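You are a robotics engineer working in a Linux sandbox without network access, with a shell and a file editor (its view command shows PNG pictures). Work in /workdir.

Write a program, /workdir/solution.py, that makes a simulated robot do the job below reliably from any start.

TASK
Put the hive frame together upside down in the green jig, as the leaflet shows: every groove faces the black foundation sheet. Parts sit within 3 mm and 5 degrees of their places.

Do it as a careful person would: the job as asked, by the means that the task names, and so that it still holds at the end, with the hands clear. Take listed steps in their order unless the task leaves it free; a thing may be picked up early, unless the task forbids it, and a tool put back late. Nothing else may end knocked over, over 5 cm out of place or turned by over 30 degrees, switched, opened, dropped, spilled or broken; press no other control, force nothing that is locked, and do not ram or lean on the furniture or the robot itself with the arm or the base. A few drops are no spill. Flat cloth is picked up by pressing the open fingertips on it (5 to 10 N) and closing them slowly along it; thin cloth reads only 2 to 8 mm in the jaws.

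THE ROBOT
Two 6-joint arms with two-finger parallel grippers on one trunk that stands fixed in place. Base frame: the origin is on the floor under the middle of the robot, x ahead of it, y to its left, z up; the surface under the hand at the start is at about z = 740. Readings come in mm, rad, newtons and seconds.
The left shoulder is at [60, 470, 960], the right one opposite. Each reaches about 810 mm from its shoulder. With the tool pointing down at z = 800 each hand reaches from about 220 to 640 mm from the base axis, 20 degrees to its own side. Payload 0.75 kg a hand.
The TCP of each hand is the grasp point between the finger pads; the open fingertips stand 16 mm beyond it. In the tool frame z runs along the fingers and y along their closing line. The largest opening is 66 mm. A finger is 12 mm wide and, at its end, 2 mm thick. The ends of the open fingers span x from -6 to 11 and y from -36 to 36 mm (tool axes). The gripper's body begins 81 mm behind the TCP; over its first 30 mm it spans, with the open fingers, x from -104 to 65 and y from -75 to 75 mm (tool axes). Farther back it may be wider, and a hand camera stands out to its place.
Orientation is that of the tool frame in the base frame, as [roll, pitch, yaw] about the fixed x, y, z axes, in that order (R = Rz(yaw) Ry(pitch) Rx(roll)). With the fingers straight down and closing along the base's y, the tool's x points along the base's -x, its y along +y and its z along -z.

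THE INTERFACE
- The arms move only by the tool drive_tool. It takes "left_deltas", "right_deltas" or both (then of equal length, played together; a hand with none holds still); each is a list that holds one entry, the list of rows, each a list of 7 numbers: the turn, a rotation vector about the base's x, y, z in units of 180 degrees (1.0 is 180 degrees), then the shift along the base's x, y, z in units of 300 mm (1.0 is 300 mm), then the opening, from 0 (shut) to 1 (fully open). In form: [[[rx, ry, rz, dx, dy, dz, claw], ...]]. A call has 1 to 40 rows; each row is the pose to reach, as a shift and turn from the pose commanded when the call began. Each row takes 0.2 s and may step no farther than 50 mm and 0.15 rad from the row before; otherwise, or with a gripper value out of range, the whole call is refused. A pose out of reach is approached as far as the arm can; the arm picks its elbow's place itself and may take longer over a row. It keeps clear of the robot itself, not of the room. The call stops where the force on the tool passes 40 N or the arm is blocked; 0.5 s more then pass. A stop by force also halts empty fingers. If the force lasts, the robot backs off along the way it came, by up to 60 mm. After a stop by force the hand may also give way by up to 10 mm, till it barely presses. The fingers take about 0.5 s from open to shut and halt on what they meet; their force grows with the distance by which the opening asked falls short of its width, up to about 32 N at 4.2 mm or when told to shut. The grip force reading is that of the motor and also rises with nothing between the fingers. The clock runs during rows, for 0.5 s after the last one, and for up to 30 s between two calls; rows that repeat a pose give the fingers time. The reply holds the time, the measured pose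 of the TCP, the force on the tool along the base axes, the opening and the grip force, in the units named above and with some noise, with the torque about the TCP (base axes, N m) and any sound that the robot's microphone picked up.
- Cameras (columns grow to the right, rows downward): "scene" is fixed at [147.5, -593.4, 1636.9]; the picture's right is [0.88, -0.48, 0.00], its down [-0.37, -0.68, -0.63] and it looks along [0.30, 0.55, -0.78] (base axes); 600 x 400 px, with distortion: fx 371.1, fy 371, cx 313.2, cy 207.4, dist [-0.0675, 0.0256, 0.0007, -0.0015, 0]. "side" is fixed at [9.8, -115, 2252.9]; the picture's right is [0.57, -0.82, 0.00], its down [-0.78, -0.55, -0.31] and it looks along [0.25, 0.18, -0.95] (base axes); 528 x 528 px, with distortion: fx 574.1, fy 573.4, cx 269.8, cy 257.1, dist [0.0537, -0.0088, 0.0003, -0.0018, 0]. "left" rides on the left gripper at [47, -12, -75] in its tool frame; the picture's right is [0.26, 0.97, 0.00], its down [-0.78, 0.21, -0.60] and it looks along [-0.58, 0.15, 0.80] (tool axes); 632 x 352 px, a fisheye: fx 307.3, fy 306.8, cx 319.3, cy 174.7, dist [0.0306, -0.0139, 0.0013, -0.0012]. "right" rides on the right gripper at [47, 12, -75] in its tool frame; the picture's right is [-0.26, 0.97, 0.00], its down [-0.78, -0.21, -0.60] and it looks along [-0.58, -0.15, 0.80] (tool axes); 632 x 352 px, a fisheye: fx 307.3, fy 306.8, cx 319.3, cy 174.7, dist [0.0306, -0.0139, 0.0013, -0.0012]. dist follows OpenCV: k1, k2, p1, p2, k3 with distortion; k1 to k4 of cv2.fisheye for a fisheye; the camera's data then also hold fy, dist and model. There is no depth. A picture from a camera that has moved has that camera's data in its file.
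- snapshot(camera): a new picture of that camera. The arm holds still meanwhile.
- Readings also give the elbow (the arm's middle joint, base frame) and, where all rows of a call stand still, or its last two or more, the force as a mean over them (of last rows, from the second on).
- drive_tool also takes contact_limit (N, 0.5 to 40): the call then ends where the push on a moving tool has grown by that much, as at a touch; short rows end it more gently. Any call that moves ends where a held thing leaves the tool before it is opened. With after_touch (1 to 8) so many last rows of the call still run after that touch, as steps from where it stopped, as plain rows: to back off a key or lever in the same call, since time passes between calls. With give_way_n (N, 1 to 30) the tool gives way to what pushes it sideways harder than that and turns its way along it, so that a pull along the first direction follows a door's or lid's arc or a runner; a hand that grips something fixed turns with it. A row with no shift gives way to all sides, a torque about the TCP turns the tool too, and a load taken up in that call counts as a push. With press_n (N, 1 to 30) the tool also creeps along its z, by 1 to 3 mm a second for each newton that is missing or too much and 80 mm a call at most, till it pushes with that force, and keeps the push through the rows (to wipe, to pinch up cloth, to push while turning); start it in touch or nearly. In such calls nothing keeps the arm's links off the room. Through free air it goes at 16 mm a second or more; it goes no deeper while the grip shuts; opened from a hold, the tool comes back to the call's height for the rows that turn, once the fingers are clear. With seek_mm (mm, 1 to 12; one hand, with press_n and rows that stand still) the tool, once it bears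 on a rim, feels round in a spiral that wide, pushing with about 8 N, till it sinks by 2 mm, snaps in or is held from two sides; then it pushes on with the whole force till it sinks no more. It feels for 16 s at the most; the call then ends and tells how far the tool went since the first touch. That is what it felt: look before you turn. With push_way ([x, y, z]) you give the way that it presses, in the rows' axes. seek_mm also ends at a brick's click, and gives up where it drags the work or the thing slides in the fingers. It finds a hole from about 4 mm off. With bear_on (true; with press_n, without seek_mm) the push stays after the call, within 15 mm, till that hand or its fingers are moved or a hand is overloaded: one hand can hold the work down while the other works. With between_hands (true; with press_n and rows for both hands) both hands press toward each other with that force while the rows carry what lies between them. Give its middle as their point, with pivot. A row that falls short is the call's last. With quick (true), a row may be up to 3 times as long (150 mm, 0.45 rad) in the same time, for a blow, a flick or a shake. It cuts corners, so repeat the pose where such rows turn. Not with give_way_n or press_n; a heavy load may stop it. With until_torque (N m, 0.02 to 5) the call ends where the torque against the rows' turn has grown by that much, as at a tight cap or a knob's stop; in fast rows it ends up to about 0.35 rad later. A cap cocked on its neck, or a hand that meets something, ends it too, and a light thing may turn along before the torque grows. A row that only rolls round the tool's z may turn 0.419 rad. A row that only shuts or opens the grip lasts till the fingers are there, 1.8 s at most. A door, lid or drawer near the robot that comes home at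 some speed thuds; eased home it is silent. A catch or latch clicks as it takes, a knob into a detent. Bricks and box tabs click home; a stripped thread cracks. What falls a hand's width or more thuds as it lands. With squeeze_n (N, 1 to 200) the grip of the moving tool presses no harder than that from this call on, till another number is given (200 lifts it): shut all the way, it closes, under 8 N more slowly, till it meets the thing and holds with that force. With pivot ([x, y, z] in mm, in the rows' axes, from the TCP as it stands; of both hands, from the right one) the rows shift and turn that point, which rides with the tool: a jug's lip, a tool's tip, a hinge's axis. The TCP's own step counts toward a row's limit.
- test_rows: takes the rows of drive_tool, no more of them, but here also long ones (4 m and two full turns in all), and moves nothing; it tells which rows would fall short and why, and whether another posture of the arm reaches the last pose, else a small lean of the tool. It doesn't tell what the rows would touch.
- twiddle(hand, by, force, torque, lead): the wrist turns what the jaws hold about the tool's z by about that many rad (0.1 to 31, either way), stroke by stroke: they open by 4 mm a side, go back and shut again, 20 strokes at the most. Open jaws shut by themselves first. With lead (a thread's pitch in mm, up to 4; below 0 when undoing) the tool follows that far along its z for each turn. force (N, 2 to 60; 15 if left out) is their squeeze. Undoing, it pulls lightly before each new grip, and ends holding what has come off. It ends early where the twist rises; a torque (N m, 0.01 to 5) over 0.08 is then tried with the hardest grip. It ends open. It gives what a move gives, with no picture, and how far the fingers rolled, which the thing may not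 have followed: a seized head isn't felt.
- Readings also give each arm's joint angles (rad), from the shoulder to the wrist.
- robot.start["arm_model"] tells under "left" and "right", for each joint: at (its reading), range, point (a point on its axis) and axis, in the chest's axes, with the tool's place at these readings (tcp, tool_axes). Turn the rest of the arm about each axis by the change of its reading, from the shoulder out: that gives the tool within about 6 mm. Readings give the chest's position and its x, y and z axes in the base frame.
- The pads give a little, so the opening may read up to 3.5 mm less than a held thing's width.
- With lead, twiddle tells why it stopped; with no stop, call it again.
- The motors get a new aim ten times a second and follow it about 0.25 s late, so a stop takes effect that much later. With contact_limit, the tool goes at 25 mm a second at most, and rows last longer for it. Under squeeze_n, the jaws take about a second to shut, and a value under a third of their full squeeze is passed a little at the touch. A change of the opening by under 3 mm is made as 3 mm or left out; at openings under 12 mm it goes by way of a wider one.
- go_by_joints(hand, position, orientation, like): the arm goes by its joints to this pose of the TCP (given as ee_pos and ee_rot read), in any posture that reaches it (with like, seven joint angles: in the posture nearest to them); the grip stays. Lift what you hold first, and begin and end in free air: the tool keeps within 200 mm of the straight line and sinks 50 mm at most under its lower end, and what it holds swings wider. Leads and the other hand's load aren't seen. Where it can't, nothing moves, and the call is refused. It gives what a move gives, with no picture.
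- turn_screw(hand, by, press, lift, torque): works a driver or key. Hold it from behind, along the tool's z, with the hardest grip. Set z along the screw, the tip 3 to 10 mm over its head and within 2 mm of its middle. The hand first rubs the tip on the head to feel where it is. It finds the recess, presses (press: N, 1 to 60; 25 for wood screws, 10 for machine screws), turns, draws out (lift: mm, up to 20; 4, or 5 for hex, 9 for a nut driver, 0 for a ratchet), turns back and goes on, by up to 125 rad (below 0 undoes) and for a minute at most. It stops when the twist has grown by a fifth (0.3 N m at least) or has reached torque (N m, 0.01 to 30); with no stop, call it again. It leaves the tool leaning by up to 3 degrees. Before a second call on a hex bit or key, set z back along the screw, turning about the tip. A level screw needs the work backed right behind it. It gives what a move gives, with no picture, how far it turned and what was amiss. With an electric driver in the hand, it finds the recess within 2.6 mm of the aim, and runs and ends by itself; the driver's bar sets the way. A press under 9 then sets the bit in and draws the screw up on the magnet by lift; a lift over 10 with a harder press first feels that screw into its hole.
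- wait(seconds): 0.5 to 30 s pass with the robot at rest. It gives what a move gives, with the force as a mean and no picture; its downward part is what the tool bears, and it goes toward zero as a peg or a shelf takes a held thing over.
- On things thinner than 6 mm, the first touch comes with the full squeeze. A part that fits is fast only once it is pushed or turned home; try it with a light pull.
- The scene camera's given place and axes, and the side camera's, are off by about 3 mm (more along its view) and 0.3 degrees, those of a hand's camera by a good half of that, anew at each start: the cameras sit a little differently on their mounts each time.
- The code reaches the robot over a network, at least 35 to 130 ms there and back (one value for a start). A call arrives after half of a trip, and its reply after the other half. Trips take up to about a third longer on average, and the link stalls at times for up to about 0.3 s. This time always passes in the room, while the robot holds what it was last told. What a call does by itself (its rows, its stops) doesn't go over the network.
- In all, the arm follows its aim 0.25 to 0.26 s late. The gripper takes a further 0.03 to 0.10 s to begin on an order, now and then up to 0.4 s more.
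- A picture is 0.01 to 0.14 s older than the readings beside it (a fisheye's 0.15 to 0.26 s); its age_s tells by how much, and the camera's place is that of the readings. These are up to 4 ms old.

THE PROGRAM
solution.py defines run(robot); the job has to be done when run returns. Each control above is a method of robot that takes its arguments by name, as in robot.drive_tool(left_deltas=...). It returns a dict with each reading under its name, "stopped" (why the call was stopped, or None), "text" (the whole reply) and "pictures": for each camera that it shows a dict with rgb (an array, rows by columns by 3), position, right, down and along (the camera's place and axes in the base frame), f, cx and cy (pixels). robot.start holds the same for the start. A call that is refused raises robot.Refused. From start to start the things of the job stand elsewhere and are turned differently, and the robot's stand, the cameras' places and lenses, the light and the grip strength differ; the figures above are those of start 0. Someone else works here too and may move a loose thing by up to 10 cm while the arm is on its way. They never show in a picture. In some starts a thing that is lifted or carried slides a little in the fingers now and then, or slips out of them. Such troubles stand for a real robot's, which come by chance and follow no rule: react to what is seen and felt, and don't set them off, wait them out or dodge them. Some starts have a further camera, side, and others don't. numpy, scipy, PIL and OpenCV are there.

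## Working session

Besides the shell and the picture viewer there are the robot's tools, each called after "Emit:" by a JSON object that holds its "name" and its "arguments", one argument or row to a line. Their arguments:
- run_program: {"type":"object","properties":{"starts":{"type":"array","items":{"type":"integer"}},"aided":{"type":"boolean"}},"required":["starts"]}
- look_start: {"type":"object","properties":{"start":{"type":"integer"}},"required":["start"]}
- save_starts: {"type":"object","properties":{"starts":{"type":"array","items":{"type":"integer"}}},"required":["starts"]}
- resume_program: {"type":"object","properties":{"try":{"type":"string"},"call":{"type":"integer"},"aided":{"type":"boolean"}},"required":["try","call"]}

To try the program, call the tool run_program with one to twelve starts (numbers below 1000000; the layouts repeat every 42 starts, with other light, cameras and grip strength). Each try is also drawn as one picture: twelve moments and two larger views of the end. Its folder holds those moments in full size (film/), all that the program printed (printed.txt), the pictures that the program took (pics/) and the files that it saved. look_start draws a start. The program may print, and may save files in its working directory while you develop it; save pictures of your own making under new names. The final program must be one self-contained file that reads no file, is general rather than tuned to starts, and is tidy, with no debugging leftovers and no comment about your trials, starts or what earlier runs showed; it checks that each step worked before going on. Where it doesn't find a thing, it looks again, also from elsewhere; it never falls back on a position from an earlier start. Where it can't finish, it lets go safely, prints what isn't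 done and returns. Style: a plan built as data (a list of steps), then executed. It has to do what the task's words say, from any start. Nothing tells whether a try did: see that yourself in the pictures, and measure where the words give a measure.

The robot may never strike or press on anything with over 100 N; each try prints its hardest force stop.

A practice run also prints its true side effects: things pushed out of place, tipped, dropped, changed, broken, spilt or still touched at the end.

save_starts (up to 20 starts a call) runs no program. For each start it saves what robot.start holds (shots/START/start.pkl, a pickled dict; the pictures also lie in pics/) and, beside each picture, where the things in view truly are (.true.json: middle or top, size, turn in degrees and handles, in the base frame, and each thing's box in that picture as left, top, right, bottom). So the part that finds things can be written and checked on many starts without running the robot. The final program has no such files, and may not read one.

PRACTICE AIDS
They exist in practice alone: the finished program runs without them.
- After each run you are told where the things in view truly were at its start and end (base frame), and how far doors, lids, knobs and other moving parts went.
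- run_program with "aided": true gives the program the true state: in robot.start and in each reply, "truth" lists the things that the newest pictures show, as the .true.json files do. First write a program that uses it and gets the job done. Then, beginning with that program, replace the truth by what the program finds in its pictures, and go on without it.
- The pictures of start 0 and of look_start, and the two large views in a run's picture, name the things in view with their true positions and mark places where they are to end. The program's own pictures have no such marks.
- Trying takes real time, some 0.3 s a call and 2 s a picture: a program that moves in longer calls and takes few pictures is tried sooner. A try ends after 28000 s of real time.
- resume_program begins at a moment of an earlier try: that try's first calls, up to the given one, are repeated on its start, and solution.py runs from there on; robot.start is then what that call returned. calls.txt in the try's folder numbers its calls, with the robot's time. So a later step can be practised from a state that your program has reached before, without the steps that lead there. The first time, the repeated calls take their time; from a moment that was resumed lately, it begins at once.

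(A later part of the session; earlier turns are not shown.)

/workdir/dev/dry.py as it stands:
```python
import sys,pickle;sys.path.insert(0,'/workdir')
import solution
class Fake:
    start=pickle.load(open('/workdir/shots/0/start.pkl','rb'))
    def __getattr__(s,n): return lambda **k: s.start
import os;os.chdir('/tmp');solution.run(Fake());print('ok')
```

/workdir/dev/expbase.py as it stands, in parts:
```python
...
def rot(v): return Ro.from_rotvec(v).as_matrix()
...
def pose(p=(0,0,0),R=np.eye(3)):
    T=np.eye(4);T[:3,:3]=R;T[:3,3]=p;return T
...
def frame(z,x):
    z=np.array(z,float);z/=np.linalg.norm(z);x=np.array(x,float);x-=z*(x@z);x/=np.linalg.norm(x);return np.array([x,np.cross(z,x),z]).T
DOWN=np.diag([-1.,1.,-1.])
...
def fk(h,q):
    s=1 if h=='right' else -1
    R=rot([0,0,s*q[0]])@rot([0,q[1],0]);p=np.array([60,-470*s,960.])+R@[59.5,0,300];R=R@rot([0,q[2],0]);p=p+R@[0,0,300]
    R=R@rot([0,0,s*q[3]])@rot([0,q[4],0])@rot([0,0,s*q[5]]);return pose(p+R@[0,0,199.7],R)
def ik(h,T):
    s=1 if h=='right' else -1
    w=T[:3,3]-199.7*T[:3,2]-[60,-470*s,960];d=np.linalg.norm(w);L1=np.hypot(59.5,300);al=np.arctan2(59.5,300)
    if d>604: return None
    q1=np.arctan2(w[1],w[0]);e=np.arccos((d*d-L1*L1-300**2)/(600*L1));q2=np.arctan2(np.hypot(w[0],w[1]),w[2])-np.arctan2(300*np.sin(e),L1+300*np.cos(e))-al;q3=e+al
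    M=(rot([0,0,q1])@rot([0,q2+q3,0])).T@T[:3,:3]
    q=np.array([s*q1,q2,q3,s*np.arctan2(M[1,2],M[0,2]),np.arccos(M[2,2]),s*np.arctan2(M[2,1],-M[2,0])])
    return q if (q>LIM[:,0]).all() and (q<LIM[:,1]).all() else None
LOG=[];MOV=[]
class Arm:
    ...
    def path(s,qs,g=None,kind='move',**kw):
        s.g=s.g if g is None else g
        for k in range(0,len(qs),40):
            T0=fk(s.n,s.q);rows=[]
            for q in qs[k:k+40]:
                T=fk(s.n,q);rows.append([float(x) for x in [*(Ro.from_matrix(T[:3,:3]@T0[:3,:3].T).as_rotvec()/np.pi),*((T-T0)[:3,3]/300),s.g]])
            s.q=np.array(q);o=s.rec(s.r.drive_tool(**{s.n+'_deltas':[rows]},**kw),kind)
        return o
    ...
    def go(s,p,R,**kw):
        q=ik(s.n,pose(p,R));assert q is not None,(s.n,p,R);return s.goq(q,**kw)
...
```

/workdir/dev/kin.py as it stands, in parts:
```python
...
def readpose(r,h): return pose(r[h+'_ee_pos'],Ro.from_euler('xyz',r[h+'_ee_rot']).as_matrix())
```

View /workdir/view/a.png

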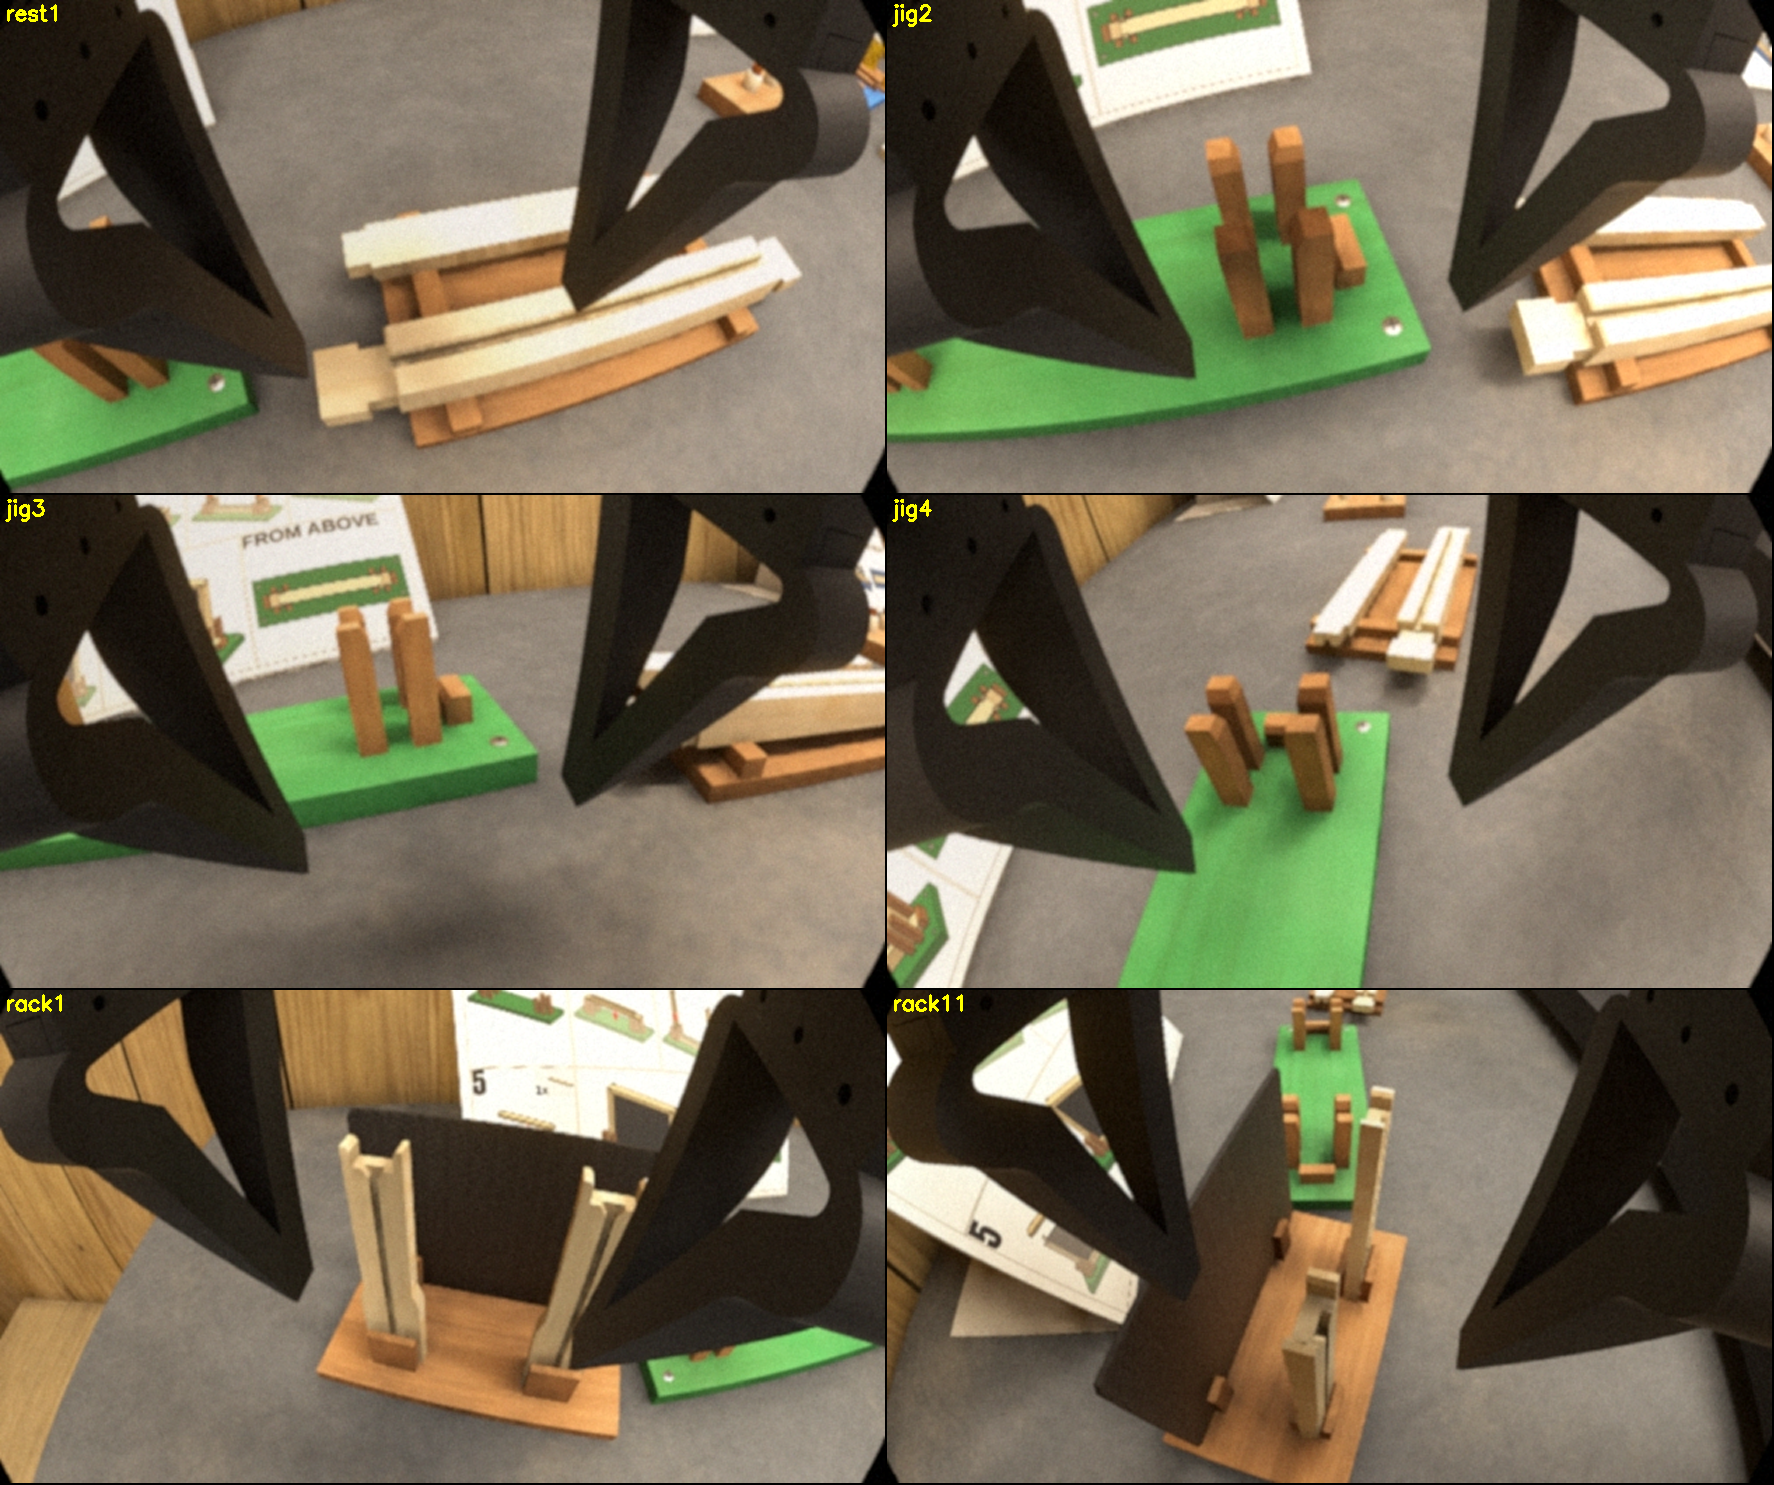

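```bash
cd /workdir; cat > dev/f5.py <<'E'
import sys;sys.path.insert(0,'dev')
from expbase import *
from kin import readpose,joints
np.set_printoptions(precision=1,suppress=True,linewidth=200)
M=pickle.load(open('runs/008_start0/mov.pkl','rb'))
q0=M[3]['q'];print(q0*57.3)
for m in M[3:]:
    if not m['kind'].startswith('ramp'): continue
    T=readpose(m['read'],m['h']);q=ik(m['h'],T)
    print(m['kind'][-1],((m['q']-q0)*1e3)[[0,1,4]],(q-q0)*1e3,np.round(Ro.from_matrix(fk('right',m['q'])[:3,:3]).as_euler('xyz'),3).tolist())
print(M[-1]['read']['text'])
E
python dev/f5.py | sed -n '1,40p;62,90p'
```

```text
[29.  34.  73.6 54.8 56.7 93.6]
0 [1.5 0.  0. ] [ 0.  12.2  7.7 -5.   3.1 -5.1] [3.142, -0.896, 1.572]
0 [3. 0. 0.] [ 0.1 12.5  6.6 -6.6  3.9 -2.4] [3.142, -0.896, 1.574]
0 [4.5 0.  0. ] [ 0.4 12.5  7.  -6.6  1.5 -2.5] [3.142, -0.896, 1.575]
0 [6. 0. 0.] [ 2.8 14.5  4.5 -6.9  0.5 -1.7] [3.142, -0.896, 1.577]
0 [7.5 0.  0. ] [ 5.1 13.9  5.6 -6.8 -3.1  0.6] [3.142, -0.896, 1.578]
0 [9. 0. 0.] [ 7.5 13.4  6.2 -6.8 -3.4  0.9] [3.142, -0.896, 1.58]
0 [10.5  0.   0. ] [ 7.4 14.8  4.7 -6.1  5.6  0.4] [3.142, -0.896, 1.581]
0 [12.  0.  0.] [ 7.8 14.7  4.6 -6.3  4.9  2.3] [3.142, -0.896, 1.583]
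0 [13.5  0.   0. ] [10.7 13.   7.2 -5.8  3.7  1.9] [3.142, -0.896, 1.584]
0 [15.  0.  0.] [13.2 14.6  4.9 -6.1  5.7  2.9] [3.142, -0.896, 1.586]
0 [13.5  0.   0. ] [13.4 14.7  4.6 -6.2  5.7  3.1] [3.142, -0.896, 1.584]
0 [12.  0.  0.] [13.5 15.2  3.7 -6.4  5.8  3.6] [3.142, -0.896, 1.583]
0 [10.5  0.   0. ] [13.2 15.2  3.4 -6.5  6.3  3.7] [3.142, -0.896, 1.581]
0 [9. 0. 0.] [13.5 14.3  5.  -6.3  3.6  3.3] [3.142, -0.896, 1.58]
0 [7.5 0.  0. ] [12.3 13.4  7.2 -6.7  3.5  6.3] [3.142, -0.896, 1.578]
0 [6. 0. 0.] [10.  14.4  4.6 -7.5  4.6  7.6] [3.142, -0.896, 1.577]
0 [4.5 0.  0. ] [ 7.8 14.1  5.3 -7.3  5.3  6.6] [3.142, -0.896, 1.575]
0 [3. 0. 0.] [ 5.5 14.9  4.3 -1.6  2.6  1.3] [3.142, -0.896, 1.574]
0 [1.5 0.  0. ] [ 4.3 15.6  2.6 -2.1  4.6  0.2] [3.142, -0.896, 1.572]
0 [0. 0. 0.] [ 3.  15.7  3.2 -1.8  3.8  0. ] [3.142, -0.896, 1.571]
0 [-1.5  0.   0. ] [ 2.2 15.3  3.8 -1.8  2.2 -0.7] [3.142, -0.896, 1.569]
0 [-3.  0.  0.] [-0.1 15.5  4.3 -1.3  2.7  0.4] [3.142, -0.896, 1.568]
0 [-4.5  0.   0. ] [-0.4 15.6  4.1 -1.4  3.   0.3] [3.142, -0.896, 1.566]
0 [-6.  0.  0.] [-1.1 15.2  4.8 -1.2  1.9  0.8] [3.142, -0.896, 1.565]
1 [-6.  3.  0.] [-2.9 15.9  4.  -1.4  2.7 -2. ] [-3.137, -0.895, 1.562]
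1 [-6.  6.  0.] [-3.  16.4  3.4 -1.5  3.5 -5.7] [-3.133, -0.893, 1.558]
1 [-6.  9.  0.] [-2.7 16.4  3.1 -3.8  3.2  3.5] [-3.129, -0.892, 1.555]
1 [-6. 12.  0.] [-2.5 16.8  4.1 -3.1  2.2  2.3] [-3.125, -0.89, 1.552]
1 [-6. 15.  0.] [-3.2 21.1  4.4 -0.6  0.9 -5.9] [-3.121, -0.889, 1.549]
1 [-6. 18.  0.] [-3.  22.1  6.4 -1.4 -2.4 -3.3] [-3.117, -0.887, 1.545]
1 [-6. 21.  0.] [ -3.1  22.9  12.3   2.4  -4.2 -10.2] [-3.113, -0.886, 1.542]
1 [-6. 24.  0.] [-3.2 26.8 13.7 -6.  -6.5  5.3] [-3.108, -0.884, 1.539]
1 [-6. 27.  0.] [-3.5 30.  11.2 -7.7 -4.1  7. ] [-3.104, -0.883, 1.536]
1 [-6. 30.  0.] [-3.8 33.4 11.5 -3.3 -4.9 -0.1] [-3.1, -0.881, 1.533]
1 [-6. 27.  0.] [-4.3 35.4 12.3  0.9 -3.  -4.1] [-3.104, -0.883, 1.536]
1 [-6. 24.  0.] [-4.4 36.  10.8 -1.8 -0.3 -2.1] [-3.108, -0.884, 1.539]
1 [-6. 21.  0.] [-4.7 36.1 10.8 -3.8  2.   1.5] [-3.113, -0.886, 1.542]
1 [-6. 18.  0.] [-4.2 35.4  6.9 -7.3  5.5  7.6] [-3.117, -0.887, 1.545]
1 [-6. 15.  0.] [-3.9 35.2  6.9 -4.6  5.  -2.8] [-3.121, -0.889, 1.549]
4 [ -6. -12.  14.] [-5.  18.6  7.7 -7.3 15.4  2.1] [3.139, -0.901, 1.578]
4 [ -6. -12.  12.] [ -5.3  19.4   5.2 -10.3  18.    5.5] [3.137, -0.901, 1.578]
4 [ -6. -12.  10.] [-5.4 18.7  6.3 -9.1 16.5  3.8] [3.135, -0.901, 1.578]
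4 [ -6. -12.   8.] [-5.1 18.2  6.1 -9.6 15.7  4.7] [3.133, -0.901, 1.578]
4 [ -6. -12.   6.] [-4.9 19.   5.3 -0.7  9.1 -2.8] [3.131, -0.901, 1.578]
4 [ -6. -12.   4.] [-4.9 18.7  5.  -0.9  9.4 -2.3] [3.129, -0.902, 1.578]
4 [ -6. -12.   2.] [-4.5 17.4  7.  -0.7  6.7 -2.6] [3.127, -0.902, 1.578]
4 [ -6. -12.   0.] [-4.5 17.3  6.9 -0.9  6.9 -2.4] [3.125, -0.902, 1.578]
4 [ -6. -12.  -2.] [-5.5 16.2  7.9  0.8 -1.7 -4.6] [3.123, -0.902, 1.578]
4 [ -6. -12.  -4.] [-5.5 16.1  7.8  0.7 -1.5 -4.4] [3.121, -0.902, 1.578]
4 [ -6. -12.  -6.] [-5.7 15.8  7.9  0.6 -1.3 -4.4] [3.119, -0.902, 1.578]
4 [ -6. -12.  -8.] [-5.9 16.1  9.1  3.5 -7.1 -7.2] [3.117, -0.902, 1.578]
t: 72.6
left_ee_pos: [318.6, 720.4, 989.5]
left_ee_rot: [-3.129, -0.014, -3.14]
left_wrist_force: [0.5, 0.6, -1.0]
left_moment: [0.0, -0.01, 0.0]
left_opening: 65.9
left_finger_force: 0.1
left_joint angles: [-0.768, 0.04, 0.0, 1.759, 0.0, 1.361, -0.768]
left_elbow: [110.9, 519.9, 1257.0]
right_ee_pos: [501.9, -73.2, 947.9]
right_ee_rot: [-3.12, -0.887, 1.546]
right_wrist_force: [12.1, 5.7, -0.6]
right_moment: [-0.1, 0.12, 0.21]
right_opening: 65.9
right_finger_force: 0.0
right_joint angles: [0.501, 0.609, 0.0, 1.293, 0.96, 0.981, 1.627]
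right_elbow: [253.1, -364.0, 1171.9]
```

```bash
cd /workdir; cat > dev/exp5.py <<'E'
def run(robot):
    try:
        L=Arm(robot,'left');R=Arm(robot,'right')
        R.go([330,-200,1050],DOWN)
        R.go([540,-120,900],frame([1,0,-1],[1,0,1]))
        def step(kind,w=(0,0,0),d=(0,0,0)):
            o=robot.drive_tool(right_deltas=[[[*[float(x)/np.pi for x in w],*[float(x)/300 for x in d],1]]])
            MOV.append(dict(kind=kind,w=w,d=d,read={k:v for k,v in o.items() if k!='pictures'}))
        for ax in range(3):
            for s in [1]*24+[-1]*24: step(f't{ax}',d=np.eye(3)[ax]*.8*s)
        for ax in (0,2):
            for s in [1]*20+[-1]*20: step(f'r{ax}',w=np.eye(3)[ax]*.002*s)
    finally:
        pickle.dump(LOG,open('log.pkl','wb'));pickle.dump(MOV,open('mov.pkl','wb'))
E
cat dev/expbase.py dev/exp5.py > solution.py; python dev/dry.py | tail -1
```

```text
ok
```

Emit:
{"name": "run_program", "arguments": {
  "starts": [0],
  "aided": true
}}

```text
start 0: the program ran to its end; ended at 179 s after 228 calls; force stops 0; side effects: none; picture: runs/009_start0/film.png
truly, at the start (base frame, mm): frame top bar middle [455.0, -320.0, 769.0], turned -102.0 degrees; frame end bar middle [540.0, 299.0, 829.0], turned -106.0 degrees; frame end bar middle [512.0, 203.0, 829.0], turned -106.0 degrees; foundation sheet middle [588.0, 233.0, 820.0], turned -106.0 degrees; frame bottom bar middle [513.0, -332.0, 765.0], turned -102.0 degrees; bar rest middle [484.0, -326.0, 750.0], turned -102.0 degrees
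truly, at the end (base frame, mm): frame top bar middle [455.0, -320.0, 769.0], turned -102.0 degrees; frame end bar middle [540.0, 299.0, 829.0], turned -106.0 degrees; frame end bar middle [512.0, 203.0, 829.0], turned -106.0 degrees; foundation sheet middle [588.0, 233.0, 820.0], turned -106.0 degrees; frame bottom bar middle [513.0, -332.0, 765.0], turned -102.0 degrees; bar rest middle [484.0, -326.0, 750.0], turned -102.0 degrees; hive frame leaflet middle [797.0, 43.0, 873.0], turned -83.0 degrees; frame parts rack middle [555.0, 243.0, 761.0], turned -106.0 degrees
```

```bash
cd /workdir; cat > dev/f6.py <<'E'
import sys;sys.path.insert(0,'dev')
from expbase import *
from kin import readpose,joints
np.set_printoptions(precision=1,suppress=True,linewidth=200)
M=pickle.load(open('runs/009_start0/mov.pkl','rb'))
T=fk('right',M[3]['q']);T0=T.copy();q0=M[3]['q'];print(q0*57.3)
rows=[]
for m in M[4:]:
    T=pose(T[:3,3]+m['d'],rot(m['w'])@T[:3,:3]);Tr=readpose(m['read'],'right')
    rv=lambda A:Ro.from_matrix(A[:3,:3]@T0[:3,:3].T).as_rotvec()*1e3
    rows.append(np.r_[(T-T0)[:3,3],(Tr-T0)[:3,3],rv(T),rv(Tr),(ik('right',T)-q0)*1e3,(ik('right',Tr)-q0)*1e3])
A=np.array(rows);W=len(A)*7
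im=np.full((12*105,W+60,3),255,np.uint8)
for k,(a,b,nm) in enumerate([(0,3,'x'),(1,4,'y'),(2,5,'z'),(6,9,'rx'),(7,10,'ry'),(8,11,'rz')]+[(12+j,18+j,f'q{j+1}') for j in range(6)]):
    lo,hi=A[:,[a,b]].min(),A[:,[a,b]].max()
    for c,col in((a,(255,0,0)),(b,(0,0,255))):
        P=np.stack([np.arange(len(A))*7+60,k*105+100-(A[:,c]-lo)/(hi-lo)*95],1).astype(np.int32);cv2.polylines(im,[P],False,col,1,cv2.LINE_AA)
    cv2.putText(im,f'{nm} {hi-lo:.0f}',(0,k*105+50),0,.45,(0,0,0),1);cv2.line(im,(0,k*105+103),(W+60,k*105+103),(200,200,200))
cv2.imwrite('view/a.png',im)
E
python dev/f6.py
```

```text
[  45.9   34.3   82.   -50.7   41.  -101.2]
```

View /workdir/view/a.png

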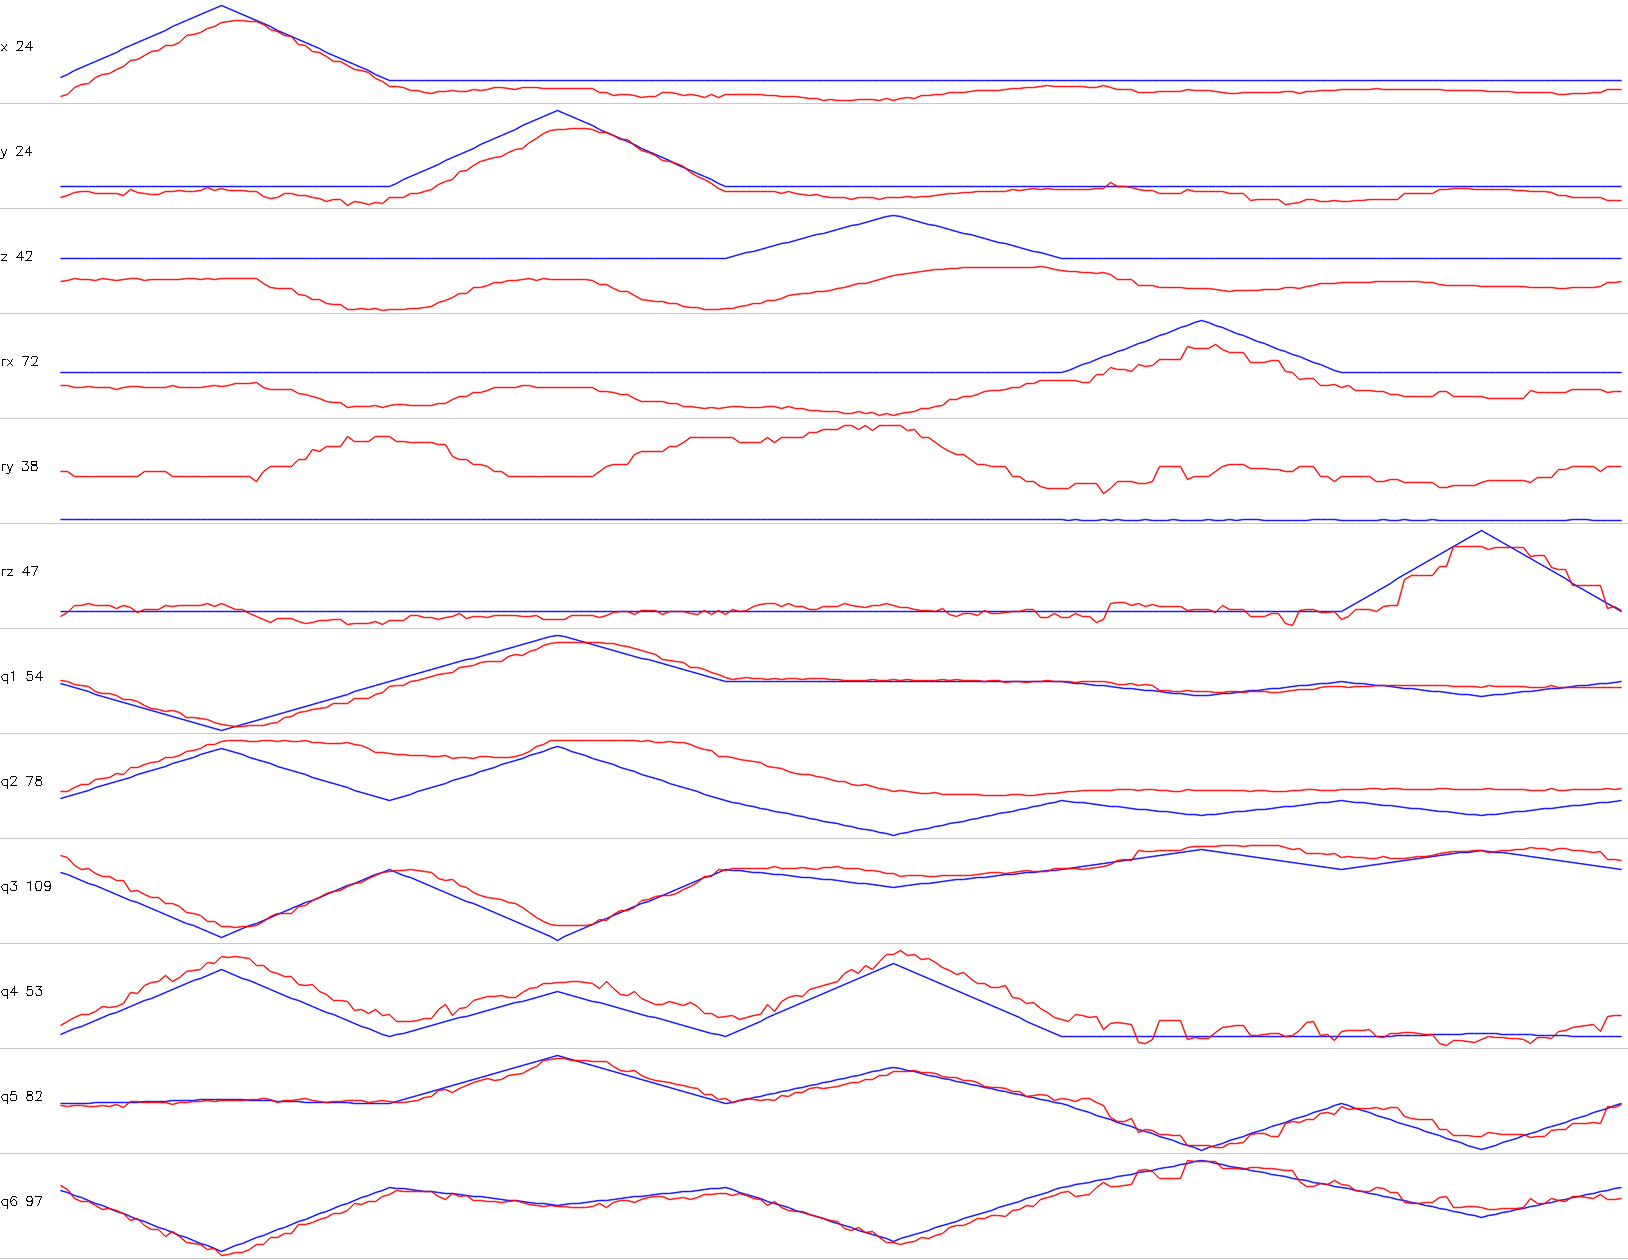

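```bash
cd /workdir; cat > dev/f7.py <<'E'
import sys;sys.path.insert(0,'dev')
from expbase import *
from kin import readpose,joints
import itertools
np.set_printoptions(precision=1,suppress=True,linewidth=200)
M=pickle.load(open('runs/009_start0/mov.pkl','rb'))
T=fk('right',M[3]['q']);C=[];Q=[];TR=[]
for m in M[4:]:
    T=pose(T[:3,3]+m['d'],rot(m['w'])@T[:3,:3])
    if m['kind'][0]=='r': C.append(T);TR.append(readpose(m['read'],'right'));Q.append(ik('right',TR[-1]))
Q=np.array(Q)
def orth(A):
    U,_,V=np.linalg.svd(A);return U@np.diag([1,1,np.linalg.det(U@V)])@V
def gs(a,b,i,j):
    a=a/np.linalg.norm(a);b=b-a*(a@b);b/=np.linalg.norm(b);R=np.zeros((3,3));R[:,i]=a;R[:,j]=b;k=3-i-j;R[:,k]=np.cross(R[:,(k+1)%3],R[:,(k+2)%3]);return R
H={'none':lambda R,s:R}
rd=lambda v,s:np.round(v/s)*s
for e in('xyz','xzy','yxz','yzx','zxy','zyx','zyz','zxz'): H['e'+e]=lambda R,s,e=e:Ro.from_euler(e,rd(Ro.from_matrix(R).as_euler(e),s)).as_matrix()
H['rv']=lambda R,s:rot(rd(Ro.from_matrix(R).as_rotvec(),s))
H['rvD']=lambda R,s:rot(rd(Ro.from_matrix(R@DOWN.T).as_rotvec(),s))@DOWN
H['q']=lambda R,s:Ro.from_quat(rd(Ro.from_matrix(R).as_quat(),s)).as_matrix()
H['mat']=lambda R,s:orth(rd(R,s))
for i,j in itertools.permutations(range(3),2): H[f'c{i}{j}']=lambda R,s,i=i,j=j:gs(rd(R[:,i],s),rd(R[:,j],s),i,j)
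res=[]
for n,f in H.items():
    for s in(.002,.00314,.005,np.radians(.5),.01,np.radians(1),.02,np.pi/128,np.pi/256,.0314):
        q=np.array([ik('right',pose(T[:3,3],f(T[:3,:3],s))) for T in C]);d=(Q-q)[:,3:]*1e3
        res.append((np.sqrt(d.var(0).sum()),n,round(s,4),d.std(0)))
for r in sorted(res,key=lambda r:r[0])[:8]: print(r)
print([r for r in res if r[1]=='none'][0])
for T,R in list(zip(C,TR))[40:]: print(np.round(Ro.from_matrix(T[:3,:3]).as_euler('xyz'),3).tolist(),np.round(Ro.from_matrix(R[:3,:3]).as_euler('xyz'),3).tolist(),R[:3,3])
E
python dev/f7.py
```

```text
(np.float64(9.684381915712281), 'c10', 0.002, array([4.4, 6.2, 6. ]))
(np.float64(9.734522941779629), 'c02', 0.002, array([4.4, 6.2, 6.1]))
(np.float64(9.734539264622224), 'c01', 0.002, array([4.4, 6.2, 6.1]))
(np.float64(9.859751681649989), 'ezxy', 0.002, array([4.6, 6.1, 6.3]))
(np.float64(9.869380467417809), 'exyz', 0.002, array([4.7, 6. , 6.2]))
(np.float64(9.87352488560165), 'eyxz', 0.002, array([4.7, 6. , 6.3]))
(np.float64(9.888435541117225), 'c12', 0.0031, array([4.6, 6.1, 6.3]))
(np.float64(9.898424649670565), 'ezyx', 0.005, array([4.5, 6.3, 6.2]))
(np.float64(10.003163520096395), 'none', 0.002, array([4.7, 6.1, 6.4]))
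[-3.142, -0.785, 0.002] [3.128, -0.768, 0.007] [ 537.7 -123.7  889.4]
[-3.142, -0.785, 0.004] [3.123, -0.768, 0.014] [ 537.7 -123.6  889.5]
[-3.142, -0.785, 0.006] [3.123, -0.768, 0.014] [ 537.8 -123.5  889.5]
[-3.142, -0.785, 0.008] [3.123, -0.768, 0.014] [ 537.8 -123.4  889.5]
[-3.142, -0.785, 0.01] [3.122, -0.77, 0.014] [ 537.9 -123.3  889.6]
[-3.142, -0.785, 0.012] [3.122, -0.77, 0.016] [ 537.7 -123.3  889.6]
[-3.142, -0.785, 0.014] [3.119, -0.769, 0.019] [ 537.7 -123.3  889.6]
[-3.142, -0.785, 0.016] [3.119, -0.769, 0.019] [ 537.7 -123.3  889.6]
[-3.142, -0.785, 0.018] [3.117, -0.77, 0.033] [ 537.8 -121.7  889.8]
[-3.142, -0.785, 0.02] [3.117, -0.77, 0.035] [ 537.8 -121.7  889.7]
[-3.142, -0.785, 0.022] [3.117, -0.77, 0.035] [ 537.7 -121.7  889.6]
[-3.142, -0.785, 0.024] [3.117, -0.77, 0.035] [ 537.7 -121.8  889.5]
[-3.142, -0.785, 0.026] [3.117, -0.77, 0.035] [ 537.6 -121.8  889.4]
[-3.142, -0.785, 0.028] [3.122, -0.772, 0.036] [ 537.6 -120.8  888.3]
[-3.142, -0.785, 0.03] [3.122, -0.772, 0.036] [ 537.5 -120.9  888.2]
[-3.142, -0.785, 0.032] [3.117, -0.771, 0.049] [ 537.5 -120.5  888.2]
[-3.142, -0.785, 0.034] [3.117, -0.771, 0.049] [ 537.5 -120.5  888.1]
[-3.142, -0.785, 0.036] [3.117, -0.771, 0.049] [ 537.4 -120.6  888. ]
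[-3.142, -0.785, 0.038] [3.117, -0.771, 0.049] [ 537.4 -120.7  887.9]
[-3.142, -0.785, 0.04] [3.117, -0.77, 0.049] [ 537.3 -120.8  887.8]
[-3.142, -0.785, 0.038] [3.115, -0.769, 0.049] [ 537.2 -120.7  887.7]
[-3.142, -0.785, 0.036] [3.115, -0.769, 0.05] [ 537.2 -120.8  887.6]
[-3.142, -0.785, 0.034] [3.115, -0.769, 0.05] [ 537.1 -120.9  887.6]
[-3.142, -0.785, 0.032] [3.115, -0.769, 0.05] [ 537.1 -120.9  887.5]
[-3.142, -0.785, 0.03] [3.115, -0.769, 0.05] [ 537.  -121.   887.5]
[-3.142, -0.785, 0.028] [3.115, -0.769, 0.05] [ 537.  -121.1  887.4]
[-3.142, -0.785, 0.026] [3.123, -0.77, 0.04] [ 537.  -121.2  887.2]
[-3.142, -0.785, 0.024] [3.121, -0.768, 0.042] [ 536.9 -121.3  887.1]
[-3.142, -0.785, 0.022] [3.121, -0.768, 0.042] [ 536.9 -121.3  887.1]
[-3.142, -0.785, 0.02] [3.121, -0.768, 0.036] [ 536.8 -121.6  887. ]
[-3.142, -0.785, 0.018] [3.121, -0.765, 0.035] [ 536.4 -122.3  886.8]
[-3.142, -0.785, 0.016] [3.121, -0.765, 0.035] [ 536.5 -122.3  886.8]
[-3.142, -0.785, 0.014] [3.124, -0.764, 0.025] [ 536.6 -122.9  887. ]
[-3.142, -0.785, 0.012] [3.124, -0.764, 0.025] [ 536.6 -122.8  887.1]
[-3.142, -0.785, 0.01] [3.124, -0.764, 0.025] [ 536.7 -122.8  887.2]
[-3.142, -0.785, 0.008] [3.124, -0.764, 0.025] [ 536.8 -122.7  887.3]
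[-3.142, -0.785, 0.006] [3.124, -0.766, 0.025] [ 536.9 -122.7  887.4]
[-3.142, -0.785, 0.004] [3.121, -0.764, 0.016] [ 537.6 -123.6  889.4]
[-3.142, -0.785, 0.002] [3.122, -0.764, 0.016] [ 537.6 -123.5  889.5]
[-3.142, -0.785, -0.0] [3.122, -0.764, 0.014] [ 537.7 -123.5  889.6]
```

```bash
cd /workdir; cat > dev/f8.py <<'E'
exec(open('dev/f7.py').read().split("res=[]")[0])
# include the earlier ramps too
M=pickle.load(open('runs/008_start0/mov.pkl','rb'));n0=len(C);Q=list(Q)
for m in M:
    if m['kind'].startswith('ramp'): C.append(fk('right',m['q']));Q.append(ik('right',readpose(m['read'],'right')))
Q=np.array(Q);q0=np.array([ik('right',T) for T in C]);Rs=np.array([T[:3,:3] for T in C])
Jw=np.array([[(ik('right',pose(T[:3,3],rot(e*1e-4)@T[:3,:3]))-q)/1e-4 for e in np.eye(3)] for T,q in zip(C,q0)])
def score(Rq):
    w=Ro.from_matrix(Rq@Rs.transpose(0,2,1)).as_rotvec();d=(Q-q0-np.einsum('ni,nij->nj',w,Jw))[:,3:]*1e3
    return np.sqrt(d[:n0].var(0).sum()+d[n0:].var(0).sum())
print('none',score(Rs))
O=Ro.create_group('O').as_matrix();res=[]
F=dict(q=lambda R,s:Ro.from_quat(rd(Ro.from_matrix(R).as_quat(),s)).as_matrix(),rv=lambda R,s:Ro.from_rotvec(rd(Ro.from_matrix(R).as_rotvec(),s)).as_matrix(),e=lambda R,s:Ro.from_euler('xyz',rd(Ro.from_matrix(R).as_euler('xyz'),s)).as_matrix())
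import warnings;warnings.simplefilter('ignore')
for i,A in enumerate(O):
  for j,B in enumerate(O):
    for n,f in F.items():
      for s in((.005,.01) if n=='q' else (.01,np.radians(1),.02)):
        res.append((score(A.T@f(A@Rs@B,s)@B.T),n,s,i,j))
for r in sorted(res)[:6]: print(r)
M=pickle.load(open('runs/009_start0/mov.pkl','rb'))
for m,q in zip(M[-40:],q0[40:80]): print(m['read']['right_joint angles'],np.round(q,3).tolist())
E
python dev/f8.py
```

```text
none 11.826002763412255
(np.float64(13.607985268847454), 'rv', 0.01, 13, 16)
(np.float64(13.607985268847454), 'rv', 0.01, 16, 13)
(np.float64(13.607985268847454), 'rv', 0.01, 20, 20)
(np.float64(13.607985268847454), 'rv', 0.01, 21, 21)
(np.float64(13.607985268847461), 'rv', 0.01, 5, 9)
(np.float64(13.607985268847461), 'rv', 0.01, 6, 10)
[0.799, 0.607, 0.0, 1.447, -0.885, 0.712, -1.761] [0.801, 0.598, 1.433, -0.885, 0.714, -1.767]
[0.799, 0.607, 0.0, 1.445, -0.885, 0.712, -1.768] [0.801, 0.598, 1.434, -0.885, 0.712, -1.769]
[0.799, 0.607, 0.0, 1.445, -0.885, 0.712, -1.768] [0.8, 0.597, 1.435, -0.885, 0.71, -1.77]
[0.799, 0.607, 0.0, 1.445, -0.885, 0.712, -1.768] [0.8, 0.596, 1.436, -0.885, 0.708, -1.772]
[0.799, 0.607, 0.0, 1.445, -0.885, 0.712, -1.768] [0.8, 0.596, 1.437, -0.885, 0.706, -1.773]
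[0.799, 0.607, 0.0, 1.445, -0.885, 0.712, -1.768] [0.799, 0.595, 1.438, -0.885, 0.704, -1.775]
[0.799, 0.609, 0.0, 1.445, -0.885, 0.712, -1.772] [0.799, 0.594, 1.439, -0.885, 0.702, -1.776]
[0.799, 0.609, 0.0, 1.445, -0.885, 0.712, -1.772] [0.798, 0.594, 1.441, -0.885, 0.7, -1.778]
[0.799, 0.609, 0.0, 1.445, -0.883, 0.703, -1.782] [0.798, 0.593, 1.442, -0.885, 0.698, -1.779]
[0.799, 0.609, 0.0, 1.445, -0.883, 0.703, -1.782] [0.798, 0.593, 1.443, -0.884, 0.696, -1.781]
[0.799, 0.609, 0.0, 1.445, -0.883, 0.703, -1.782] [0.797, 0.592, 1.444, -0.884, 0.694, -1.782]
[0.799, 0.609, 0.0, 1.445, -0.883, 0.703, -1.782] [0.797, 0.591, 1.445, -0.884, 0.692, -1.784]
[0.799, 0.609, 0.0, 1.445, -0.883, 0.703, -1.782] [0.796, 0.591, 1.446, -0.884, 0.69, -1.785]
[0.799, 0.609, 0.0, 1.45, -0.888, 0.693, -1.777] [0.796, 0.59, 1.447, -0.884, 0.688, -1.787]
[0.799, 0.609, 0.0, 1.45, -0.89, 0.691, -1.777] [0.795, 0.59, 1.448, -0.884, 0.686, -1.789]
[0.799, 0.607, 0.0, 1.452, -0.89, 0.689, -1.785] [0.795, 0.589, 1.449, -0.884, 0.684, -1.79]
[0.799, 0.607, 0.0, 1.452, -0.888, 0.689, -1.785] [0.795, 0.588, 1.45, -0.884, 0.682, -1.792]
[0.799, 0.607, 0.0, 1.452, -0.888, 0.689, -1.785] [0.794, 0.588, 1.452, -0.883, 0.68, -1.793]
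[0.799, 0.607, 0.0, 1.452, -0.888, 0.689, -1.785] [0.794, 0.587, 1.453, -0.883, 0.678, -1.795]
[0.799, 0.607, 0.0, 1.454, -0.888, 0.689, -1.785] [0.793, 0.587, 1.454, -0.883, 0.676, -1.796]
[0.799, 0.607, 0.0, 1.454, -0.888, 0.689, -1.785] [0.794, 0.587, 1.453, -0.883, 0.678, -1.795]
[0.799, 0.607, 0.0, 1.454, -0.888, 0.688, -1.785] [0.794, 0.588, 1.452, -0.883, 0.68, -1.793]
[0.799, 0.607, 0.0, 1.454, -0.888, 0.688, -1.785] [0.795, 0.588, 1.45, -0.884, 0.682, -1.792]
[0.799, 0.607, 0.0, 1.454, -0.888, 0.688, -1.785] [0.795, 0.589, 1.449, -0.884, 0.684, -1.79]
[0.799, 0.607, 0.0, 1.454, -0.888, 0.688, -1.785] [0.795, 0.59, 1.448, -0.884, 0.686, -1.789]
[0.799, 0.607, 0.0, 1.456, -0.888, 0.688, -1.785] [0.796, 0.59, 1.447, -0.884, 0.688, -1.787]
[0.799, 0.607, 0.0, 1.456, -0.888, 0.689, -1.778] [0.796, 0.591, 1.446, -0.884, 0.69, -1.785]
[0.799, 0.607, 0.0, 1.456, -0.887, 0.689, -1.78] [0.797, 0.591, 1.445, -0.884, 0.692, -1.784]
[0.799, 0.607, 0.0, 1.456, -0.887, 0.689, -1.78] [0.797, 0.592, 1.444, -0.884, 0.694, -1.782]
[0.799, 0.607, 0.0, 1.456, -0.887, 0.691, -1.778] [0.798, 0.593, 1.443, -0.884, 0.696, -1.781]
[0.799, 0.607, 0.0, 1.456, -0.883, 0.695, -1.78] [0.798, 0.593, 1.442, -0.885, 0.698, -1.779]
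[0.799, 0.607, 0.0, 1.454, -0.883, 0.695, -1.78] [0.798, 0.594, 1.441, -0.885, 0.7, -1.778]
[0.799, 0.607, 0.0, 1.454, -0.883, 0.698, -1.773] [0.799, 0.594, 1.439, -0.885, 0.702, -1.776]
[0.799, 0.607, 0.0, 1.454, -0.883, 0.698, -1.773] [0.799, 0.595, 1.438, -0.885, 0.704, -1.775]
[0.799, 0.607, 0.0, 1.454, -0.883, 0.698, -1.773] [0.8, 0.596, 1.437, -0.885, 0.706, -1.773]
[0.799, 0.607, 0.0, 1.452, -0.883, 0.698, -1.773] [0.8, 0.596, 1.436, -0.885, 0.708, -1.772]
[0.799, 0.607, 0.0, 1.452, -0.883, 0.698, -1.773] [0.8, 0.597, 1.435, -0.885, 0.71, -1.77]
[0.799, 0.607, 0.0, 1.443, -0.878, 0.714, -1.775] [0.801, 0.598, 1.434, -0.885, 0.712, -1.769]
[0.799, 0.607, 0.0, 1.443, -0.878, 0.714, -1.775] [0.801, 0.598, 1.433, -0.885, 0.714, -1.767]
[0.799, 0.607, 0.0, 1.443, -0.878, 0.714, -1.775] [0.802, 0.599, 1.432, -0.885, 0.716, -1.766]
```

```bash
cd /workdir; cat > dev/f9.py <<'E'
exec(open('dev/f7.py').read().split("res=[]")[0])
q0=np.array([ik('right',T) for T in C]);Rs=np.array([T[:3,:3] for T in C])
Jw=np.array([[(ik('right',pose(T[:3,3],rot(e*1e-4)@T[:3,:3]))-q)/1e-4 for e in np.eye(3)] for T,q in zip(C,q0)])
def play(c,b):
    o=c.copy()
    for i in range(1,len(c)): o[i]=np.clip(o[i-1],c[i]-b,c[i]+b)
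    return o
def score(Rq):
    w=Ro.from_matrix(Rq@Rs.transpose(0,2,1)).as_rotvec();c=(q0+np.einsum('ni,nij->nj',w,Jw))[:,3:];d=(Q[:,3:]-play(c,.003))*1e3
    return np.sqrt(d.var(0).sum())
print('none',score(Rs))
rng=np.random.default_rng(0)
def gsb(a,b):
    a=a/np.linalg.norm(a,axis=1,keepdims=True);b=b-a*(a*b).sum(1,keepdims=True);b/=np.linalg.norm(b,axis=1,keepdims=True);return a,b
def cols(R,s,ph,i,j):
    a,b=gsb(rd(R[:,:,i]+ph[:3]*s,s),rd(R[:,:,j]+ph[3:]*s,s));O=np.zeros_like(R);O[:,:,i]=a;O[:,:,j]=b;k=3-i-j;O[:,:,k]=np.cross(O[:,:,(k+1)%3],O[:,:,(k+2)%3]);return O
F=dict(q=lambda R,s,ph:Ro.from_quat(rd(Ro.from_matrix(R).as_quat()+ph[:4]*s,s)).as_matrix(),rv=lambda R,s,ph:Ro.from_rotvec(rd(Ro.from_matrix(R).as_rotvec()+ph[:3]*s,s)).as_matrix(),e=lambda R,s,ph:Ro.from_euler('xyz',rd(Ro.from_matrix(R).as_euler('xyz')+ph[:3]*s,s)).as_matrix())
for i,j in((2,0),(2,1),(0,1)): F[f'c{i}{j}']=lambda R,s,ph,i=i,j=j:cols(R,s,ph,i,j)
for n,f in F.items():
    for s in(.005,.01,.0175,.02):
        best=min((score(f(Rs,s,rng.uniform(-.5,.5,6))) for _ in range(500)));print(n,s,round(best,2))
print(((Q-q0)*1e3)[:40].round())
E
python dev/f9.py
```

```text
none 8.221872400636194
q 0.005 8.73
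q 0.01 10.69
q 0.0175 14.77
q 0.02 16.13
rv 0.005 8.05
rv 0.01 8.35
rv 0.0175 10.61
rv 0.02 10.93
e 0.005 8.3
e 0.01 8.89
e 0.0175 9.96
e 0.02 11.03
c20 0.005 7.99
c20 0.01 8.89
c20 0.0175 9.62
c20 0.02 10.2
c21 0.005 7.8
c21 0.01 8.74
c21 0.0175 9.73
c21 0.02 10.03
c01 0.005 7.7
c01 0.01 8.69
c01 0.0175 9.2
c01 0.02 10.08
[[  1.   8.  -0.   9.   5.  -5.]
 [  0.   9.  -1.  12.   6. -12.]
 [  1.  10.  -3.  12.  10. -12.]
 [  2.  11.  -4.  11.  12. -12.]
 [  2.  11.  -4.  11.  10.  -7.]
 [  3.  12.  -3.   4.  10.  -3.]
 [  3.  12.  -2.   7.   2.  -8.]
 [  2.  14.   1.   8.   1. -10.]
 [  2.  14.   1.   7.   2. -10.]
 [  3.  16.  -1.   6.   7. -11.]
 [  3.  15.   9.  -4.  -3.   3.]
 [  3.  17.   7.  -4.   1.   2.]
 [  3.  17.   6.  -2.   2.  -1.]
 [  1.  17.   6.   9.   1. -10.]
 [  1.  17.   5.   9.   3. -11.]
 [  1.  18.   4.   9.   5. -12.]
 [  2.  18.   3.   9.   7. -14.]
 [  2.  20.   5.  -2.  -0.   3.]
 [  2.  20.   5.  -1.   2.  -0.]
 [  3.  21.   4.  -1.   4.  -1.]
 [  2.  20.   5.  -1.   2.   0.]
 [  1.  19.   6.   2.  -1.   2.]
 [  1.  19.   8.   5.  -4.  -4.]
 [  1.  19.   9.   6.  -2.  -3.]
 [  0.  18.  10.   6.  -4.  -2.]
 [ -0.  17.  11.   6.  -6.  -1.]
 [ -0.  16.  13.   0.  -0.   3.]
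 [ -1.  15.  14.   1.  -2.   4.]
 [ -1.  15.  14.   1.  -4.   5.]
 [ -2.  13.  17.   1.  -8.   6.]
 [ -3.  13.  17.   2. -10.   6.]
 [ -2.  12.  16.  -0.  -1.   7.]
 [ -2.  13.  15.   0.  -1.   7.]
 [ -2.  12.  17.   3.  -4.  -2.]
 [ -2.  12.  13.   8.  -4.  -6.]
 [ -3.  11.  14.   8.  -6.  -5.]
 [ -2.  10.  15.   1.  -3.   0.]
 [ -2.  10.  15.   1.  -4.   1.]
 [ -2.   9.  17.  -2.  -8.   5.]
 [ -2.   9.  14.   3.  -2.   3.]]
```

```bash
cd /workdir; cat > dev/exp6.py <<'E'
def run(robot):
    rng=np.random.default_rng(1)
    try:
        L=Arm(robot,'left');R=Arm(robot,'right')
        R.go([330,-200,1050],DOWN)
        R.go([560,-100,900],frame([1,0,-1],[1,0,1]));q0=R.q.copy();T0=fk('right',q0)
        e=np.array([.012,-.03,-.025,.02,.02,.02]);b=np.array([.008,.018,.013,.012,.012,.012])
        for kind in('one','slow','dith','down','dithT'):
            for k in range(12):
                T=pose(T0[:3,3]+rng.uniform(-1.5,1.5,3),rot(rng.uniform(-.008,.008,3))@T0[:3,:3]);q=ik('right',T)
                if kind=='one': qs=[q+1.5*e]*2+[q]*2
                if kind=='slow': qs=[q+1.5*e]*2+[q+e*t for t in(1,.6,.3,0,0)]
                if kind=='dith': qs=[q+b*t for t in(1.3,1.3,-1.1,-1.1,.9,.9,-.7,-.7,.5,-.3,0,0)]
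                if kind=='down': qs=[ik('right',pose(T[:3,3]+[0,0,z],T[:3,:3])) for z in(30,30,20,10,0,0)]
                if kind=='dithT': qs=[q+b*t for t in(1,-1,.8,-.8,.6,-.6,.3,0)]
                R.path(qs,kind=kind)
    finally:
        pickle.dump(LOG,open('log.pkl','wb'));pickle.dump(MOV,open('mov.pkl','wb'))
E
cat dev/expbase.py dev/exp6.py > solution.py; python dev/dry.py | tail -1
```

```text
ok
```

Emit:
{"name": "run_program", "arguments": {
  "starts": [0],
  "aided": true
}}

```text
start 0: the program ran to its end; ended at 132 s after 64 calls; force stops 0; side effects: none; picture: runs/010_start0/film.png
truly, at the start (base frame, mm): frame top bar middle [455.0, -320.0, 769.0], turned -102.0 degrees; frame end bar middle [540.0, 299.0, 829.0], turned -106.0 degrees; frame end bar middle [512.0, 203.0, 829.0], turned -106.0 degrees; foundation sheet middle [588.0, 233.0, 820.0], turned -106.0 degrees; frame bottom bar middle [513.0, -332.0, 765.0], turned -102.0 degrees; bar rest middle [484.0, -326.0, 750.0], turned -102.0 degrees
truly, at the end (base frame, mm): frame top bar middle [455.0, -320.0, 769.0], turned -102.0 degrees; frame end bar middle [540.0, 299.0, 829.0], turned -106.0 degrees; frame end bar middle [512.0, 203.0, 829.0], turned -106.0 degrees; foundation sheet middle [588.0, 233.0, 820.0], turned -106.0 degrees; frame bottom bar middle [513.0, -332.0, 765.0], turned -102.0 degrees; hive frame leaflet middle [797.0, 43.0, 873.0], turned -83.0 degrees; bar rest middle [484.0, -326.0, 750.0], turned -102.0 degrees; frame parts rack middle [555.0, 243.0, 761.0], turned -106.0 degrees
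```

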